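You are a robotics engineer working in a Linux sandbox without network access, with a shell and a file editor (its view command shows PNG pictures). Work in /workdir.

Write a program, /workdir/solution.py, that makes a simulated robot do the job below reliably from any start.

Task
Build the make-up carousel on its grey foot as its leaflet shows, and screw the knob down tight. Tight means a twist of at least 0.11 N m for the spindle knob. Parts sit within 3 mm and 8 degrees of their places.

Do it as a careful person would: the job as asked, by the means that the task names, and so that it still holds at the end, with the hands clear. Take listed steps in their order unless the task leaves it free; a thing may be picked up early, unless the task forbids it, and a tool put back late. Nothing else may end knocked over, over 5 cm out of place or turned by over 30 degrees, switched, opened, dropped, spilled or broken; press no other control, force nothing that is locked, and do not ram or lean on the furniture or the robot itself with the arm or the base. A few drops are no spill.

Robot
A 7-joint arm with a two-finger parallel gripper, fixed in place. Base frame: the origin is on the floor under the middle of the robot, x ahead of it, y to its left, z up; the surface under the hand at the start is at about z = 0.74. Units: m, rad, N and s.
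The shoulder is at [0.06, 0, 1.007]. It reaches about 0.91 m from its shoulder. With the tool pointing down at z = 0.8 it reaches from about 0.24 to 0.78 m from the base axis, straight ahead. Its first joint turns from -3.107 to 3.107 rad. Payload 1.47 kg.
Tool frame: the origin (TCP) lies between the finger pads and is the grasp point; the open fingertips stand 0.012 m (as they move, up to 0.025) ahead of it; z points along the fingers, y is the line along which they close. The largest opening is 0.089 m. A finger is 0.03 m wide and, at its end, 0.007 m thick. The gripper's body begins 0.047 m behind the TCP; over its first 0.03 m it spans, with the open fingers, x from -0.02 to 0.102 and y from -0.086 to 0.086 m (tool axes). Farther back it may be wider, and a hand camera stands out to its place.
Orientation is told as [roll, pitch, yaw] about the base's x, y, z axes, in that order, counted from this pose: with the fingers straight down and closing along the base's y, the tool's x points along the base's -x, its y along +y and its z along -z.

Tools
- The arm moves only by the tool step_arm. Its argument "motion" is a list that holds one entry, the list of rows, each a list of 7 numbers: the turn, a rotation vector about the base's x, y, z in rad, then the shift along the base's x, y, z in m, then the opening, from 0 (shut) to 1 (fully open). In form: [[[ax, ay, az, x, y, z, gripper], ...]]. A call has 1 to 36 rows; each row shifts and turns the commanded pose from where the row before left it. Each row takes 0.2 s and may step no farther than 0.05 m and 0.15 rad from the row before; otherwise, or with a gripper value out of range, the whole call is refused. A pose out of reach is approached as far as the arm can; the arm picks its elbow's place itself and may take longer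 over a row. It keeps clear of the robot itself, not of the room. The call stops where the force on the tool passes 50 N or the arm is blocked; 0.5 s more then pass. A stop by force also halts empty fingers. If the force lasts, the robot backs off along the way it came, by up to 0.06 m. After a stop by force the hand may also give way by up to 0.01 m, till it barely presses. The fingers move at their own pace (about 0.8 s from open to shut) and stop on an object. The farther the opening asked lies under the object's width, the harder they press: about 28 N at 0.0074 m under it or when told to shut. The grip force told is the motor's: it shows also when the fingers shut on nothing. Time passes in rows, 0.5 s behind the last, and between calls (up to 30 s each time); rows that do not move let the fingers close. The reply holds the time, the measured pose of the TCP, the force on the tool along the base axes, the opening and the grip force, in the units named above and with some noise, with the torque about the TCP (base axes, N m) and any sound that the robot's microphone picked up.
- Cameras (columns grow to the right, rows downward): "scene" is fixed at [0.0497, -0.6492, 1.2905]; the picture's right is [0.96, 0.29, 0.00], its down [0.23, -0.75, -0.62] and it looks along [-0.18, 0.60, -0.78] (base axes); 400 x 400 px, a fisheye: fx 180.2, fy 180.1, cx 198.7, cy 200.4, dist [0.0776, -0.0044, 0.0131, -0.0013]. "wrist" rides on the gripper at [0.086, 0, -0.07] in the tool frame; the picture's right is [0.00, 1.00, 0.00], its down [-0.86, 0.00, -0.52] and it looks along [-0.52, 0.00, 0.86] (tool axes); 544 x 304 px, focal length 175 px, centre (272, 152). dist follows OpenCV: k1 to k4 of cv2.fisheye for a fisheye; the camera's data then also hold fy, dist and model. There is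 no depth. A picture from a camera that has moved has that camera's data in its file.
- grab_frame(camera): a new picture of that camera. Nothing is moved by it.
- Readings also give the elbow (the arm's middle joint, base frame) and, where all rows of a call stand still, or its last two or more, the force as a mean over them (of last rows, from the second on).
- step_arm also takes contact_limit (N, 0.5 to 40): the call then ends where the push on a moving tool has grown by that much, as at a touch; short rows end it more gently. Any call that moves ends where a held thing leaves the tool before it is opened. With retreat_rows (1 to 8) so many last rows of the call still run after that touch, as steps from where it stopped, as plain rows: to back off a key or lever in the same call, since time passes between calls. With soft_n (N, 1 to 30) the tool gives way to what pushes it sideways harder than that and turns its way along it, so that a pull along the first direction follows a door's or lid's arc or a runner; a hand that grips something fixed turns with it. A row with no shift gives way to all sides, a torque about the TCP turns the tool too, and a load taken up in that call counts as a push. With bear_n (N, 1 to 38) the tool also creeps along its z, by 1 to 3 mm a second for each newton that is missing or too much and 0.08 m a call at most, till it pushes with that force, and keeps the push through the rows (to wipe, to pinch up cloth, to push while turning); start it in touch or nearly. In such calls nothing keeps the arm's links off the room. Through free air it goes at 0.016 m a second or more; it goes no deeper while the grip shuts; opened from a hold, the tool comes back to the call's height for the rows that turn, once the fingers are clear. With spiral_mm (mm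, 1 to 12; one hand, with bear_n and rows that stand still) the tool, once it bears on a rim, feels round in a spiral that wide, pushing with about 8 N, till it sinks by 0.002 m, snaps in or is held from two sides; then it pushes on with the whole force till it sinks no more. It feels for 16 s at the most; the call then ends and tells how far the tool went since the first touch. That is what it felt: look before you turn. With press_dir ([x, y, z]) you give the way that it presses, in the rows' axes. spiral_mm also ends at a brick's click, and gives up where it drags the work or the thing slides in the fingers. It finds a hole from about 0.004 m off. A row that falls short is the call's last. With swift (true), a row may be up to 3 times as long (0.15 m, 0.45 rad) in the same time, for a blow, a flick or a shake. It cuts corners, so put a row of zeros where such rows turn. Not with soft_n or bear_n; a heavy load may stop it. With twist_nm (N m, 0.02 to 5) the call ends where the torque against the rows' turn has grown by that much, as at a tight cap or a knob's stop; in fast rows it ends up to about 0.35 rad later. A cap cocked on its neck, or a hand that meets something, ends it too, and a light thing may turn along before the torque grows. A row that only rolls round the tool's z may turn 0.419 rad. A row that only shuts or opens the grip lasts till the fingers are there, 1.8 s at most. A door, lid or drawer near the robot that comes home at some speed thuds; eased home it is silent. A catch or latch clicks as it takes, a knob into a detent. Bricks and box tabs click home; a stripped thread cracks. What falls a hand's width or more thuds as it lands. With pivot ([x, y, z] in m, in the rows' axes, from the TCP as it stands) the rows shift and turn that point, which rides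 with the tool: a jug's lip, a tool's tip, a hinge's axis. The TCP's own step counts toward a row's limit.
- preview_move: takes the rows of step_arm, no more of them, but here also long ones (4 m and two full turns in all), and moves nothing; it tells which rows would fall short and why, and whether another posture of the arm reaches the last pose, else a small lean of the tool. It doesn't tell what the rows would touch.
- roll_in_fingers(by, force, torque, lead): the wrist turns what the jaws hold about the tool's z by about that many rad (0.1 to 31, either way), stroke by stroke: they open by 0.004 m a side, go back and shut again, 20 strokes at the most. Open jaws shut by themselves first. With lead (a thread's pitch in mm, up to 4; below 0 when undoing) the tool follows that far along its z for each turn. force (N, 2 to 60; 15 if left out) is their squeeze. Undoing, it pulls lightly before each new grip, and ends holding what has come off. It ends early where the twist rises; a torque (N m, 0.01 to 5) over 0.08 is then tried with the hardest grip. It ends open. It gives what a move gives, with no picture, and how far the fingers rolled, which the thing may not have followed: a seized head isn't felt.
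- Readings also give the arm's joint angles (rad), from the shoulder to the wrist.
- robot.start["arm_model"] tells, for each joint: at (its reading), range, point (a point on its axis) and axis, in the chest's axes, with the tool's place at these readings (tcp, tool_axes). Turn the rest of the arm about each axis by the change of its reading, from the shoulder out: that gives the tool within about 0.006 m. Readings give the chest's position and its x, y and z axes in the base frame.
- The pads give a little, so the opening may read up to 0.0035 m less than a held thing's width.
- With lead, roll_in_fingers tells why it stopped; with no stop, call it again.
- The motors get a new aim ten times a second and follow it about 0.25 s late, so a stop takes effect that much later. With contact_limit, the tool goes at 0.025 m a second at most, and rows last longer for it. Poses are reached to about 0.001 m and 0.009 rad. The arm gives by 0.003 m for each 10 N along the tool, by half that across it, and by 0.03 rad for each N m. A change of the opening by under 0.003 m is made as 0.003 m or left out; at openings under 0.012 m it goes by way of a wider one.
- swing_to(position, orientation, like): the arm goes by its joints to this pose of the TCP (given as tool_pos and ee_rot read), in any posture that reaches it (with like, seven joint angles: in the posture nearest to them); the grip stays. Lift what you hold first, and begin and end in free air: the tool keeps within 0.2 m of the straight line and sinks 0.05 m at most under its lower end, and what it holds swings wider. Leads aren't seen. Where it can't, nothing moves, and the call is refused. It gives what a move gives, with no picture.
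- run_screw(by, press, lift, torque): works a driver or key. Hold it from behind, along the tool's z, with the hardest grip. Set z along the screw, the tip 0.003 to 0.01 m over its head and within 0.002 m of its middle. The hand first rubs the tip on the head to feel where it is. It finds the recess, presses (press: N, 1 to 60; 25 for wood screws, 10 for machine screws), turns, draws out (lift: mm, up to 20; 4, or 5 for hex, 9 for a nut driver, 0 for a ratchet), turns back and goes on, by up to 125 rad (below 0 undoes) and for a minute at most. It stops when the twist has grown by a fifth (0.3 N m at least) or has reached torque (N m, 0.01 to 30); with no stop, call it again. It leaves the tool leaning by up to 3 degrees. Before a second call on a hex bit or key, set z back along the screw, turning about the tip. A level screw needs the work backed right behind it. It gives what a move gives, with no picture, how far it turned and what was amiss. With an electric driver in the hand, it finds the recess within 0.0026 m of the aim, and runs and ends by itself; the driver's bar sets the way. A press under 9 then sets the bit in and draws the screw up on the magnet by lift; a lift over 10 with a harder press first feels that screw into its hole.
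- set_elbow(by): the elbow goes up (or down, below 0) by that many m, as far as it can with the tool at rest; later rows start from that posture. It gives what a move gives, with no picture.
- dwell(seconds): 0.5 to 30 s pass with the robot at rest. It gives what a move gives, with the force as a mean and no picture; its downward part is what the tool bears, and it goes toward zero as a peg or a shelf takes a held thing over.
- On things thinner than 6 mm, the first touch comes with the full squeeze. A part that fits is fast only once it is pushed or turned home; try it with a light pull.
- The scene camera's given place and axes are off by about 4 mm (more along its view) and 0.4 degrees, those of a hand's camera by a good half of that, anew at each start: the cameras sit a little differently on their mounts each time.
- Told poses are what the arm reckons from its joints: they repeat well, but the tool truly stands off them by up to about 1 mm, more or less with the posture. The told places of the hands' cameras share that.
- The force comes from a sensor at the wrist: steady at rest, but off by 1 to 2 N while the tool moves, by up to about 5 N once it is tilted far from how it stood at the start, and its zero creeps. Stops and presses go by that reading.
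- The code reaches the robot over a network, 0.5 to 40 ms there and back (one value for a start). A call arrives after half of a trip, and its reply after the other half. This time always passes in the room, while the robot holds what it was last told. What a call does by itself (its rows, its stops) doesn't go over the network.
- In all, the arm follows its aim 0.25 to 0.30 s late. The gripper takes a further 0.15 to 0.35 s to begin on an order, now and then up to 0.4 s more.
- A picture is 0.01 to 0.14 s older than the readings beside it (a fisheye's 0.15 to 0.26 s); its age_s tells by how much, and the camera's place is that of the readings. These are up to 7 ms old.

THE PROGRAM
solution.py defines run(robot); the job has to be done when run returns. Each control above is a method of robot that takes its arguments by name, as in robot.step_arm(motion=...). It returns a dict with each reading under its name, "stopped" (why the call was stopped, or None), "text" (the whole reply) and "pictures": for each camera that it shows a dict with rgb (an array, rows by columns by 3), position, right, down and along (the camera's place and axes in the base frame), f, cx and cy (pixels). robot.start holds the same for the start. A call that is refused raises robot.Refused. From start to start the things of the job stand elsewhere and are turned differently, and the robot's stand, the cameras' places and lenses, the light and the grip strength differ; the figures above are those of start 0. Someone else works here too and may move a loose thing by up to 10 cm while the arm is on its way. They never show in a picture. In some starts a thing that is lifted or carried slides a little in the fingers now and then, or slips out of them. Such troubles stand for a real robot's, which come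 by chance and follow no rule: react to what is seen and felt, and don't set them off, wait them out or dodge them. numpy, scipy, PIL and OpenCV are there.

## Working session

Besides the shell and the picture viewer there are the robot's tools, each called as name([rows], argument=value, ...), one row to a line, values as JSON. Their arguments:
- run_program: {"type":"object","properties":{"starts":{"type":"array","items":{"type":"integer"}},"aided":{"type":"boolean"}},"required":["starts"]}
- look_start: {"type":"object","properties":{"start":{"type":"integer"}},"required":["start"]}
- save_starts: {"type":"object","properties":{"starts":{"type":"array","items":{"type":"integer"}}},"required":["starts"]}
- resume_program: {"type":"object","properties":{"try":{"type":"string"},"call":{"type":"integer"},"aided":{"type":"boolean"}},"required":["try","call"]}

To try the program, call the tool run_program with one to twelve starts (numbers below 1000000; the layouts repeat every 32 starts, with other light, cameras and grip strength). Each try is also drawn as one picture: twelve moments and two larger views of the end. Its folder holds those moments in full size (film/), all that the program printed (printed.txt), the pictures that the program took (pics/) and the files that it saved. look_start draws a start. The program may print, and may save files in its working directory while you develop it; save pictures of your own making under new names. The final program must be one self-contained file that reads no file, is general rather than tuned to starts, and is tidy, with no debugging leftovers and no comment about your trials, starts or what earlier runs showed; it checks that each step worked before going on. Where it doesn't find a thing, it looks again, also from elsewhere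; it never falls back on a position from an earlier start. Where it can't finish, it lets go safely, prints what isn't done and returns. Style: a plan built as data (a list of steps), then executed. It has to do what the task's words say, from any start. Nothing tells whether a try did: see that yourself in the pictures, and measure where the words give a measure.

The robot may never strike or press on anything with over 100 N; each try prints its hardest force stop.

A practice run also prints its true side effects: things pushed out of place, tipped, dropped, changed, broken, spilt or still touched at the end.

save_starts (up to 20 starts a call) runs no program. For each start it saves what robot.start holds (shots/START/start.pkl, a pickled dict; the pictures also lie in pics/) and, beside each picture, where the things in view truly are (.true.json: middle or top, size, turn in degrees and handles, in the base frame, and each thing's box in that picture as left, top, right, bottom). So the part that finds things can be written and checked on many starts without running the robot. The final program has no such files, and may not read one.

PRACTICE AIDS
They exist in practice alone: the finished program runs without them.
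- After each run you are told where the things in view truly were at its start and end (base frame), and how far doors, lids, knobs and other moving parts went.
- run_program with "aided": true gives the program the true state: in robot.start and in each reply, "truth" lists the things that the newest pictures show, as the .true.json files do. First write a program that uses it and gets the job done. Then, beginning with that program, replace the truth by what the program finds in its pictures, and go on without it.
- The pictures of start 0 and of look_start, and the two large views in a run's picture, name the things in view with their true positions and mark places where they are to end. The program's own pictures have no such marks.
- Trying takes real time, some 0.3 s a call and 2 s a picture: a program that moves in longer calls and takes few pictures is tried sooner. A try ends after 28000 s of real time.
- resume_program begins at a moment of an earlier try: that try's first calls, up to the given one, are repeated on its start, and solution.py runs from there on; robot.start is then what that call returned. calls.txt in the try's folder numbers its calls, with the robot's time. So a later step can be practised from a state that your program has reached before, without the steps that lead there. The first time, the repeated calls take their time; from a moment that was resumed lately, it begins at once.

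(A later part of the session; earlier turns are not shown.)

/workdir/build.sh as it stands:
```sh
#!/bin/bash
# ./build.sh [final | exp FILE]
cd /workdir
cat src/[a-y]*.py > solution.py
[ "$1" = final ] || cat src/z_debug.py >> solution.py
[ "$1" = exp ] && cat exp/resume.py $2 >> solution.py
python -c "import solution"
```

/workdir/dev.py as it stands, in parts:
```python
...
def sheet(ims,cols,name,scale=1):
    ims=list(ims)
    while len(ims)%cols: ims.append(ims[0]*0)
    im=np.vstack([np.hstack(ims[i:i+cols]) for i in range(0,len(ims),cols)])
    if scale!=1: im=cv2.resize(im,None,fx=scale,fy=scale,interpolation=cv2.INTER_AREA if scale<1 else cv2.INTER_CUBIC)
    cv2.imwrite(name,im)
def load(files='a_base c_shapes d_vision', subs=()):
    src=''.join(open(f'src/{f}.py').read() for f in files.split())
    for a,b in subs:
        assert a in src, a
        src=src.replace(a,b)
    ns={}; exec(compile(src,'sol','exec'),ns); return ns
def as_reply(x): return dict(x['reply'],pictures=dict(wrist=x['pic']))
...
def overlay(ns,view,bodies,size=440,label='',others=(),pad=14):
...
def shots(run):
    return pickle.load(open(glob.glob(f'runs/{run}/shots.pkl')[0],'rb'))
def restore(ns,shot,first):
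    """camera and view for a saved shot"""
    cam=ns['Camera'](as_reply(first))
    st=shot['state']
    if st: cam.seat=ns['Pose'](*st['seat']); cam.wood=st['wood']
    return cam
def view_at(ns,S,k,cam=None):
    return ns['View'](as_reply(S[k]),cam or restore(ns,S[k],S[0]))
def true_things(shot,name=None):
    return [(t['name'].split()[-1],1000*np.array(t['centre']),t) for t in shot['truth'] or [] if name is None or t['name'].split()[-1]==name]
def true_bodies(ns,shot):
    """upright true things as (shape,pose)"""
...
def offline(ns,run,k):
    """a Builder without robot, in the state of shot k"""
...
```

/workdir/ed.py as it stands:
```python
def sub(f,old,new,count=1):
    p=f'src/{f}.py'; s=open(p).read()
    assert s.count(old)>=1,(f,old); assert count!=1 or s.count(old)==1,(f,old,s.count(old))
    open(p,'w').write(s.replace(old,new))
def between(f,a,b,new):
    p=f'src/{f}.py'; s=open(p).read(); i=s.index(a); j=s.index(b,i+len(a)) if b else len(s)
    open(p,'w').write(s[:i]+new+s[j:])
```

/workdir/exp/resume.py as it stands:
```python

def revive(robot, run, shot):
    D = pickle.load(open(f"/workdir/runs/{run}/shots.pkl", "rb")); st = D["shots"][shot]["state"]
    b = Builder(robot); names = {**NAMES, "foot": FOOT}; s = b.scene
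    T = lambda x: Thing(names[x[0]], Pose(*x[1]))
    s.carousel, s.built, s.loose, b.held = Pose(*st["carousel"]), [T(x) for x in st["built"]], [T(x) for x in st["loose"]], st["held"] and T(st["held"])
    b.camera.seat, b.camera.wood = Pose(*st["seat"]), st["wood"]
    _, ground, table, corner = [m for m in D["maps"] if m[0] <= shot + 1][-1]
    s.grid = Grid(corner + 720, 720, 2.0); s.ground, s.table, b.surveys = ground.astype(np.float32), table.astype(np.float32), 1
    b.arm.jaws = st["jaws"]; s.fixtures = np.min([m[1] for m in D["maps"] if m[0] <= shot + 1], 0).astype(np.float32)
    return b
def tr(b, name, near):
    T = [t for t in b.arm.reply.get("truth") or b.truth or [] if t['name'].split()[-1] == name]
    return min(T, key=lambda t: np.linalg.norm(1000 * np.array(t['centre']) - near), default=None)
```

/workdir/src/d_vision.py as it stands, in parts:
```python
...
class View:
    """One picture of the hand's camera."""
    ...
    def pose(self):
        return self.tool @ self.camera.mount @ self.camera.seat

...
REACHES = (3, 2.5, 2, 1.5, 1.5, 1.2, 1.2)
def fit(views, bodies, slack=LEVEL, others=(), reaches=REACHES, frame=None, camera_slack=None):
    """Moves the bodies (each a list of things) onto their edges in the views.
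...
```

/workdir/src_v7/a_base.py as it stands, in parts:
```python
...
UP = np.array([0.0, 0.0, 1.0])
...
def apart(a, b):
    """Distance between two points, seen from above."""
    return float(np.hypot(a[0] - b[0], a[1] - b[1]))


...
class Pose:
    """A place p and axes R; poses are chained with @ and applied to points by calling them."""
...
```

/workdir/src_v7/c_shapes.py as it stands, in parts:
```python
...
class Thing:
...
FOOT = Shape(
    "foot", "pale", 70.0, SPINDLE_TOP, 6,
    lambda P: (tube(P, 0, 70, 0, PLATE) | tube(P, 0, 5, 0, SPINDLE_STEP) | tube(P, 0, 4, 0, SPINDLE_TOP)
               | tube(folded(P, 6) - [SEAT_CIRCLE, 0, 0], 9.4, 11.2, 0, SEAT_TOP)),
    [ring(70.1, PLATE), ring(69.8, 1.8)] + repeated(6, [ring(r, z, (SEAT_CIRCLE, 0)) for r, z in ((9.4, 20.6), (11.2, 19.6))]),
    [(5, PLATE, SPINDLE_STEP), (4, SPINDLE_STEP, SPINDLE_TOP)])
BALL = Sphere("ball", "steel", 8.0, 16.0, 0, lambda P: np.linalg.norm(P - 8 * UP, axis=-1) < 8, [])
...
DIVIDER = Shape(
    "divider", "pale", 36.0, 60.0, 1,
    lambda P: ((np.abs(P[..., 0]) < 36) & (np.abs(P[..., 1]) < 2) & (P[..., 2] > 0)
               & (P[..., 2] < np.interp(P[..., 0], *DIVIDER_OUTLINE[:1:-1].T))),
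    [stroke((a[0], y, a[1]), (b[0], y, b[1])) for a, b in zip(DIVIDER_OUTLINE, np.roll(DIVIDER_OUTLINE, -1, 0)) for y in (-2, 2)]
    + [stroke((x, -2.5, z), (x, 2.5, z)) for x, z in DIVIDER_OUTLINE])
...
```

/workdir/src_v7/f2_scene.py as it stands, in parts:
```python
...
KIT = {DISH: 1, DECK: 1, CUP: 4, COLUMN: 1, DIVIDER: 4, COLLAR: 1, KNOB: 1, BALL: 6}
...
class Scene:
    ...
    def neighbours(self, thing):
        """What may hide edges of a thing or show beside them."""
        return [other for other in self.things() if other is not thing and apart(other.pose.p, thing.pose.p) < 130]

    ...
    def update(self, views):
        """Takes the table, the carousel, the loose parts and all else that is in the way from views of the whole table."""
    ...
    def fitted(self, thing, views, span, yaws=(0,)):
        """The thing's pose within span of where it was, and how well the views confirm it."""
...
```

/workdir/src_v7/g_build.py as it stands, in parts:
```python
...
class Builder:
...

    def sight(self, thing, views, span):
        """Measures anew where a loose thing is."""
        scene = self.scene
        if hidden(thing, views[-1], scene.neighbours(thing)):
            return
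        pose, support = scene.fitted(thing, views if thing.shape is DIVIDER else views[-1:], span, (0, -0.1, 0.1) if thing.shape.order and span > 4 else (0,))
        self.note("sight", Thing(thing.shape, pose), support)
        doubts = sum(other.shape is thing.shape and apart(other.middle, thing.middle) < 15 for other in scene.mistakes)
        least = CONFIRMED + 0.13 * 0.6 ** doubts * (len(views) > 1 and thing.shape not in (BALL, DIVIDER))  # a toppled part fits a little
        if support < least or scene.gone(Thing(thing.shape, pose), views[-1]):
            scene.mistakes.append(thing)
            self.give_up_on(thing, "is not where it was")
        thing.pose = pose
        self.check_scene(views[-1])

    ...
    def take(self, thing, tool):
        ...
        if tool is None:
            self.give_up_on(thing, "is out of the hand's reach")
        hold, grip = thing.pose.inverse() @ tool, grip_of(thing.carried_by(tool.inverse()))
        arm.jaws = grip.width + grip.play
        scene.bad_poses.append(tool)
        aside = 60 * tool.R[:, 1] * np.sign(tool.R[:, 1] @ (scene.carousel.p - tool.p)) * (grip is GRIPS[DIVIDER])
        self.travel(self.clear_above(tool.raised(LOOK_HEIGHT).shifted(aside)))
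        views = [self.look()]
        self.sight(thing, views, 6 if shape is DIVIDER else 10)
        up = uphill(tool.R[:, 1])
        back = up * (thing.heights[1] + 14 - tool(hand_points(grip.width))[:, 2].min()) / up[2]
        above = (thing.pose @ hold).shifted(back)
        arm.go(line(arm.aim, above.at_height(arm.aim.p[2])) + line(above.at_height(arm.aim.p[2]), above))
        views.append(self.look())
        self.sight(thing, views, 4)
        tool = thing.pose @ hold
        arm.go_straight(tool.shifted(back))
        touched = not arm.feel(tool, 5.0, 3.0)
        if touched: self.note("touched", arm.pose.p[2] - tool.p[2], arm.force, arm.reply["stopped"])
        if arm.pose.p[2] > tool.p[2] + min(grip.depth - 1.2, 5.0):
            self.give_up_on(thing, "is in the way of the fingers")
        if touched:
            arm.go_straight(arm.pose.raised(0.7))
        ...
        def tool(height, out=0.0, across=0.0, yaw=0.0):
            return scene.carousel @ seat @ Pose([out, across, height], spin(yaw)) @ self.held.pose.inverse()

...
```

```bash
cd /workdir && grep -h "sight divider" runs/04[256]*/log.txt | sed 's/.*\] \([0-9.]*\) | err \[\(.*\)\] mytilt.*/\1 \2/' | awk '{e=sqrt($2*$2+$3*$3); if (e>2.5) print $1, e; else {n++; if ($1<0.3) low++}} END {print n, low}' | head -30; grep -h "gripped divider" runs/04[256]*/log.txt | sed 's/.*\] \([0-9.]*\) | err \[\(.*\)\] mytilt.*/\1 \2/' | awk '{e=sqrt($2*$2+$3*$3); printf "%s/%.1f ", $1, e}' | tr ' ' '\n' | sort -t/ -k2 -n -r | head -12 | tr '\n' ' '; grep "sight divider" runs/046_start329/log.txt | cut -c1-150; python - <<'E'
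import dev,numpy as np
S=dev.shots('046_start329')['shots']
for k in (13,55,62,69,70): print(k,[np.round(x[1][0]).tolist() for x in S[k]['state']['loose'] if x[0]=='divider'],[c.round().tolist() for n,c,t in dev.true_things(S[k],'divider')])
E
```

```text
0.57 6.64831
0.45 8.42912
0.23 7.02638
0.29 2.69258
0.33 2.70185
0.34 2.72029
0.05 19.5346
0.28 6.43506
0.27 4.12311
0.30 3.61248
0.29 4.11825
0.25 3.53553
0.27 9.90051
0.20 10.1
0.27 5.74891
0.23 4.15933
0.31 4.272
244 14
0.06/10.1 0.56/8.3 0.37/2.8 0.39/2.2 0.23/2.1 0.12/2.1 0.54/1.8 0.37/1.8 0.06/1.8 0.40/1.6 0.37/1.6 0.27/1.6 [446 #58 c281] sight divider [427.49 577.5  745.  ] r[-0.0, 0.0, -1.556] 0.25 | err [ 3.5 -0.5 -0. ] mytilt 0 yaw -1 tilt 0
[448 #59 c283] sight divider [423.37 578.27 745.  ] r[-0.0, -0.0, -1.534] 0.30 | err [-0.6  0.3 -0. ] mytilt 0 yaw 0 tilt 0
[503 #64 c317] sight divider [463.3  578.75 745.  ] r[0.0, 0.0, -1.536] 0.33 | err [-0.7 -1.2  0. ] mytilt 0 yaw -0 tilt 0
[506 #65 c319] sight divider [463.38 578.74 745.  ] r[0.0, 0.0, -1.537] 0.34 | err [-0.6 -1.3 -0. ] mytilt 0 yaw -0 tilt 0
[560 #70 c353] sight divider [503.12 590.91 745.  ] r[-0.0, -0.0, -1.491] 0.27 | err [ 0.1  9.9 -0. ] mytilt 0 yaw 3 tilt 0
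[562 #71 c355] sight divider [503.05 591.12 745.  ] r[-0.0, -0.0, -1.508] 0.20 | err [ 0.  10.1 -0. ] mytilt 0 yaw 2 tilt 0
[835 #105 c501] sight divider [173.74 480.59 784.47] r[-0.495, -0.146, -2.562] 0.61 | err [ 0.3 -0.5 -0.7] mytilt 22 yaw -0 tilt 23
[837 #106 c503] sight divider [173.96 480.65 784.47] r[-0.494, -0.146, -2.561] 0.56 | err [ 0.5 -0.4 -0.7] mytilt 22 yaw -0 tilt 23
[867 #108 c519] sight divider [ 16.42 384.27 740.  ] r[-0.0, -0.0, -0.009] 0.30 | err [ 2.4 -0.7 -0. ] mytilt 0 yaw -1 tilt 0
[870 #109 c521] sight divider [ 16.16 384.16 740.  ] r[-0.0, -0.0, -0.002] 0.31 | err [ 2.2 -0.8 -0. ] mytilt 0 yaw -0 tilt 0
[925 #114 c554] sight divider [548.38 586.72 745.  ] r[-0.0, -0.0, -1.509] 0.27 | err [ 4.4  3.7 -0. ] mytilt 0 yaw 1 tilt 0
[927 #115 c556] sight divider [544.18 583.94 745.  ] r[0.0, -0.0, -1.522] 0.31 | err [ 0.2  0.9 -0. ] mytilt 0 yaw -0 tilt 0
13 [[545.0, 585.0, 745.0], [505.0, 584.0, 745.0], [425.0, 581.0, 745.0], [466.0, 582.0, 745.0]] [[424.0, 578.0, 775.0], [464.0, 580.0, 775.0], [504.0, 582.0, 775.0], [544.0, 583.0, 775.0]]
55 [[545.0, 585.0, 745.0], [505.0, 584.0, 745.0], [425.0, 581.0, 745.0], [466.0, 582.0, 745.0]] [[424.0, 578.0, 775.0], [464.0, 580.0, 775.0], [504.0, 582.0, 775.0], [544.0, 583.0, 775.0]]
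62 [[545.0, 585.0, 745.0], [505.0, 584.0, 745.0], [466.0, 582.0, 745.0]] [[206.0, 555.0, 913.0], [464.0, 580.0, 775.0], [504.0, 582.0, 775.0], [543.0, 583.0, 775.0]]
69 [[545.0, 585.0, 745.0], [505.0, 584.0, 745.0]] [[206.0, 554.0, 802.0], [269.0, 538.0, 802.0], [503.0, 581.0, 775.0], [543.0, 583.0, 775.0]]
70 [[545.0, 585.0, 745.0], [505.0, 584.0, 745.0]] [[206.0, 554.0, 802.0], [269.0, 538.0, 802.0], [503.0, 581.0, 775.0], [543.0, 583.0, 775.0]]
```

```bash
cd /workdir && cat > t49.py <<'E'
import dev,numpy as np,cv2,sys
ns=dev.load(dev.ALL); globals().update({k:v for k,v in ns.items() if not k.startswith('__')})
np.set_printoptions(suppress=True,precision=2,linewidth=200)
b,S=dev.offline(ns,'046_start329',70); s=b.scene; V=[dev.view_at(ns,S,k) for k in (70,71)]
t=[x for x in s.loose if x.shape is DIVIDER][1]; ims=[]
true=[Thing(sh,p) for sh,p in dev.true_bodies(ns,S[70]) if sh is DIVIDER and apart(p.p,t.pose.p)<20][0]
got=Thing(DIVIDER,s.fitted(t,V[:1],6,(0,-.1,.1))[0])
for v in V:
  for x,l in ((true,'true'),(got,'got')):
    sup=fit([v],[[x]],others=s.neighbours(t),reaches=REACHES[2:]); print(l,x.pose.p,sup[1],(sup[0][0]@x.pose).p)
    ims.append(dev.overlay(ns,v,[(DIVIDER,x.pose)],400,l,s.neighbours(t),50))
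dev.sheet(ims,4,'v/a.png')
E
python t49.py
```

```text
true [503. 581. 745.] [0.28] [502.89 581.52 745.  ]
got [503.12 590.91 745.  ] [0.26] [503.08 591.18 745.  ]
true [503. 581. 745.] [0.29] [503.14 581.68 745.  ]
got [503.12 590.91 745.  ] [0.14] [503.14 591.04 745.  ]
```

View /workdir/v/a.png

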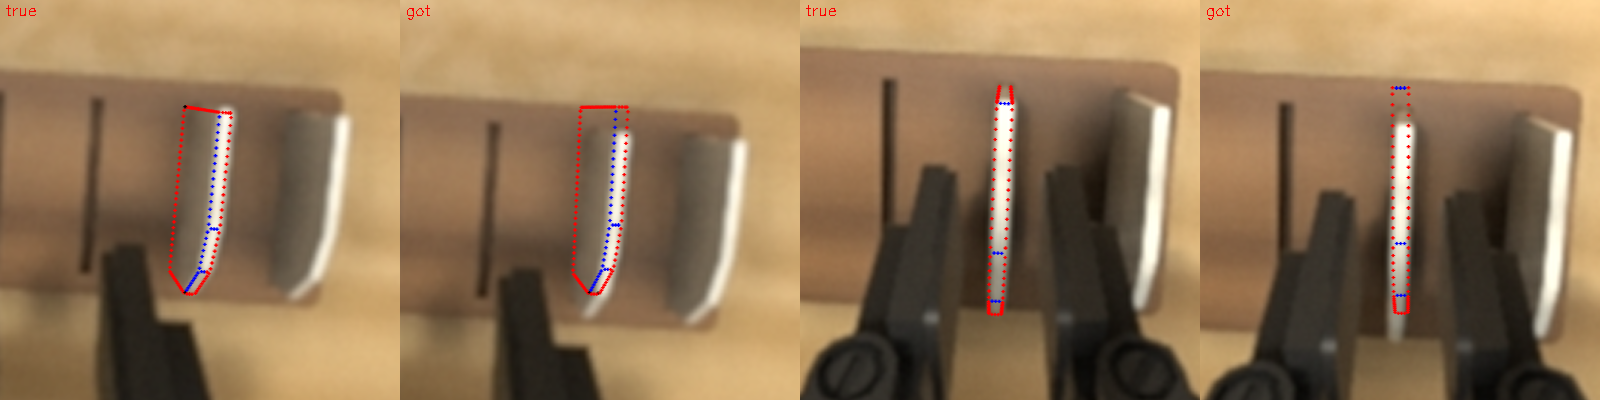

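```bash
cd /workdir && cat > t50.py <<'E'
# cache divider picks
import dev,numpy as np,glob,pickle,os
ns=dev.load(dev.ALL); out=[]
for f in sorted(glob.glob('runs/04[2-9]*/shots.pkl')+glob.glob('runs/03[79]*/shots.pkl')):
    S=pickle.load(open(f,'rb'))['shots']
    for k in range(len(S)-2):
        if all(S[k+j]['tag'][:2]==['look','take'] for j in (0,1,2)) and S[k+2]['state']['held'] and S[k+2]['state']['held'][0]=='divider' and S[k+1]['truth']:
            out.append(dict(name=f'{f[5:-10]}:{k}',first={**S[0],'truth':None},S=S[k:k+3]))
pickle.dump(out,open('data/picks.pkl','wb')); print(len(out))
E
python t50.py; cat > t51.py <<'E'
import dev,numpy as np,pickle,sys,time
ns=dev.load(dev.ALL); globals().update({k:v for k,v in ns.items() if not k.startswith('__')})
np.set_printoptions(suppress=True,precision=1,linewidth=200)
names={x.name:x for x in [*KIT,FOOT]}; T=lambda x:Thing(names[x[0]],Pose(*x[1]))
def cases():
  for d in pickle.load(open('data/picks.pkl','rb')):
    S=d['S']; st=S[0]['state']; cam=dev.restore(ns,S[0],d['first']); V=[View(dev.as_reply(x),cam) for x in S]
    s=Scene(); s.carousel,s.built,s.loose=Pose(*st['carousel']),[T(x) for x in st['built']],[T(x) for x in st['loose']]
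    t=min((x for x in s.loose if x.shape is DIVIDER),key=lambda x:apart(x.middle,V[2].tool.p))
    tr=[(c,q) for x in S[:2] for n,c,q in dev.true_things(x,'divider') if apart(c,t.middle)<20]
    if tr and t.pose.tilt<0.02: yield d['name'],s,t,V,tr[-1][0]
if __name__=='__main__':
  R=[];N=[]
  for name,s,t,V,c in cases():
    p0=t.pose; row=[]
    def err(p): return (p.R.T@(p(30*UP)-c))[:2]
    t.pose=p1=s.fitted(t,V[:1],6,(0,-.1,.1))[0]; row+=[err(p0),err(p1),err(s.fitted(t,V[:2],4)[0]),err(s.fitted(t,V[:2],11)[0])]
    t.pose=p0; row+=[err(s.fitted(t,V[:2],8,(0,-.05,.05,-.1,.1))[0])]
    R.append(row);N.append(name)
  R=np.array(R); print(len(R))
  for j,l in enumerate(['prior','first','now','wide','prior8']):
    e=np.abs(R[:,j]); print(l,'rms',np.sqrt((e**2).mean(0)),'n>2',(e>2).sum(0),[(N[i][4:],R[i,j].round(1).tolist()) for i in np.argsort(-e.max(1))[:3]])
E
time python t51.py
```

```text
138
131
prior rms [1.6 1.2] n>2 [13  8] [('start226:395', [12.4, 0.2]), ('start331:100', [-1.7, -4.5]), ('start326:58', [2.9, 4.0])]
first rms [1.4 1.2] n>2 [6 9] [('start329:70', [-9.9, 0.9]), ('start226:395', [7.0, -1.1]), ('start233:82', [-4.3, 4.8])]
now rms [1.1 0.6] n>2 [5 1] [('start329:70', [-10.1, 0.7]), ('start227:110', [2.5, -1.0]), ('start329:108', [2.2, -0.8])]
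wide rms [0.6 0.6] n>2 [3 1] [('start227:110', [2.5, -1.0]), ('start329:108', [2.2, -0.8]), ('start226:98', [2.1, -0.8])]
prior8 rms [0.7 0.6] n>2 [2 1] [('start226:395', [3.2, -0.9]), ('start227:110', [2.5, -1.1]), ('start329:114', [-0.5, 2.0])]
real	0m34.937s
user	0m34.803s
sys	0m0.414s
```

```bash
cd /workdir && python - <<'E'
from ed import *
sub('g_build','''    def sight(self, thing, views, span):
        """Measures anew where a loose thing is."""
        scene = self.scene
''','''    def sight(self, thing, views):
        """Measures anew where a loose thing is: roughly in the first view, closely in the second."""
        scene, first = self.scene, len(views) == 1
''')
sub('g_build','''        pose, support = scene.fitted(thing, views if thing.shape is DIVIDER else views[-1:], span, (0, -0.1, 0.1) if thing.shape.order and span > 4 else (0,))
''','''        yaws = (0, -0.1, 0.1) if thing.shape.order and first else (0,)
        if thing.shape is DIVIDER:  # it takes both views to tell where it stands along its length
            pose, support = scene.fitted(thing, views, 6 if first else 11, yaws)
        else:
            pose, support = scene.fitted(thing, views[-1:], 10 if first else 4, yaws)
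''')
sub('g_build',"(len(views) > 1 and thing.shape not in (BALL, DIVIDER))","(not first and thing.shape not in (BALL, DIVIDER))")
sub('g_build',"self.sight(thing, views, 6 if shape is DIVIDER else 10)","self.sight(thing, views)")
sub('g_build',"self.sight(thing, views, 4)","self.sight(thing, views)")
E
./build.sh; grep -B3 -A45 "STEP divider 1" runs/046_start324/log.txt | sed 's/ r\[[^]]*\]//' | cut -c1-130 | tail -42
```

```text
[473 #63 c304] seat cost 1.40
[482 #64 c308] carousel [ 376.39 -173.66  740.  ] 0.49 | err [0.4 0.3 0.5] mytilt 0 yaw -0 tilt 0
[491 #65 c314]   level 78.40 True 79.50 [-0.03 -0.16  0.  ] [0.0, -0.04, 0.01]
[494 #65 c316]   level 63.40 True 64.00 [ 0.07 -0.09 -0.03] [0.0, -0.03, 0.0]
[498 #65 c318]   level 26 True 27.30 [-2.44 -0.72  0.3 ] [-0.05, 0.11, 0.0]
[500 #65 c320]   level 24 True 25.30 [ 0.07 -0.08 -0.01] [-0.02, -0.03, 0.0]
[503 #65 c322]   level -1.00 False 19.50 [-0.16 -0.07  0.6 ] [0.0, -0.06, 0.0]
[505 #65 c324]   level -1.00 False 19.50 [ 0.04 -0.11  0.99] [-0.01, -0.06, 0.0]
[508 #65 c326]   level -1.00 False 19.50 [-0.4   0.09  1.12] [-0.01, -0.01, -0.01]
[510 #65 c328]   level -1.00 False 19.50 [-0.04  0.05  0.67] [-0.02, -0.04, 0.0]
[513 #65 c330]   level -1.00 False 19.40 [-0.24  0.18  0.92] [-0.02, -0.05, -0.02]
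[516 #65 c332]   level -1.00 False 19.60 [0.01 0.18 0.94] [-0.04, -0.05, 0.01]
[516 #65 c332] lowered 19.60
[526 #66 c338]   level 78.40 True 77.80 [0.06 0.06 0.22] [-0.03, -0.05, 0.0]
[529 #66 c340]   level 63.40 True 62.40 [ 0.17  0.27 -0.08] [-0.05, -0.04, 0.0]
[533 #66 c342]   level 26 True 25.20 [-2.46 -0.32  0.14] [-0.06, 0.12, 0.0]
[535 #66 c344]   level 24 True 23.10 [ 0.22 -0.07 -0.01] [-0.04, -0.03, 0.0]
[537 #66 c346]   level -1.00 False 19.60 [-0.04 -0.02  1.49] [-0.01, -0.07, 0.0]
[540 #66 c348]   level -1.00 False 19.50 [ 0.18 -0.15  0.95] [-0.05, -0.08, 0.01]
[542 #66 c350]   level -1.00 False 19.50 [ 0.15 -0.07  1.  ] [-0.04, -0.07, 0.0]
[545 #66 c352]   level -1.00 False 19.60 [0.3  0.16 0.97] [-0.03, -0.04, 0.01]
[548 #66 c354]   level -1.00 False 19.40 [ 0.02 -0.1   0.99] [-0.04, -0.03, 0.0]
[550 #66 c356]   level -1.00 False 19.70 [0.29 0.05 1.08] [-0.02, -0.05, 0.0]
[550 #66 c356] lowered 19.70
[558 #67 c362]   level 78.40 False 103.90 [-0.02 -0.02  0.59] [-0.04, -0.02, 0.0]
[558 #67 c362] lowered 103.90
[567 #68 c368]   level 78.40 True 79.30 [ 0.04 -0.16  0.52] [-0.04, -0.05, 0.0]
[570 #68 c370]   level 63.40 True 63.40 [ 0.01 -0.11  0.57] [-0.04, -0.05, 0.0]
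[574 #68 c372]   level 26 True 26.90 [ 0.04 -0.11  0.59] [-0.02, -0.05, 0.0]
[576 #68 c374]   level 24 True 24.80 [-0.15  0.07  0.48] [-0.07, -0.08, 0.0]
[580 #68 c376]   level -1.00 True 1.00 [-0.01 -0.02  3.19] [-0.09, 0.05, 0.0]
[580 #68 c376] lowered 1.00
[588 #69 c382] carousel [ 376.15 -173.69  740.  ] 0.59 | err [0.1 0.3 0.5] mytilt 0 yaw 0 tilt 0
[588 #69 c382] STEP divider 2 into its groove
[598 #70 c386] sight divider [ 544.46 -342.78  745.  ] 0.37 | err [ 0.5  0.2 -0. ] mytilt 0 yaw -0 tilt 0
[600 #71 c388] sight divider [ 544.46 -342.76  745.  ] 0.35 | err [ 0.5  0.2 -0. ] mytilt 0 yaw -0 tilt 0
[606 #72 c392] gripped divider [-0.1   0.08 60.5 ] 0.37 | err [ 0.5  0.2 -0. ] mytilt 0 yaw -0 tilt 0
[608 #72 c393] seat cost 1.35
[615 #73 c397] carousel [ 376.31 -173.86  740.  ] 0.43 | err [0.3 0.1 0.5] mytilt 0 yaw 1 tilt 0
[625 #74 c403]   level 78.40 True 79.20 [-0.08 -0.23  0.21] [-0.08, -0.05, 0.0]
[628 #74 c405]   level 63.40 True 64.00 [ 0.18 -0.1   0.22] [-0.09, -0.01, 0.0]
[632 #74 c407]   level 26 True 26.90 [-0.05  0.   -0.06] [-0.1, -0.03, 0.0]
```

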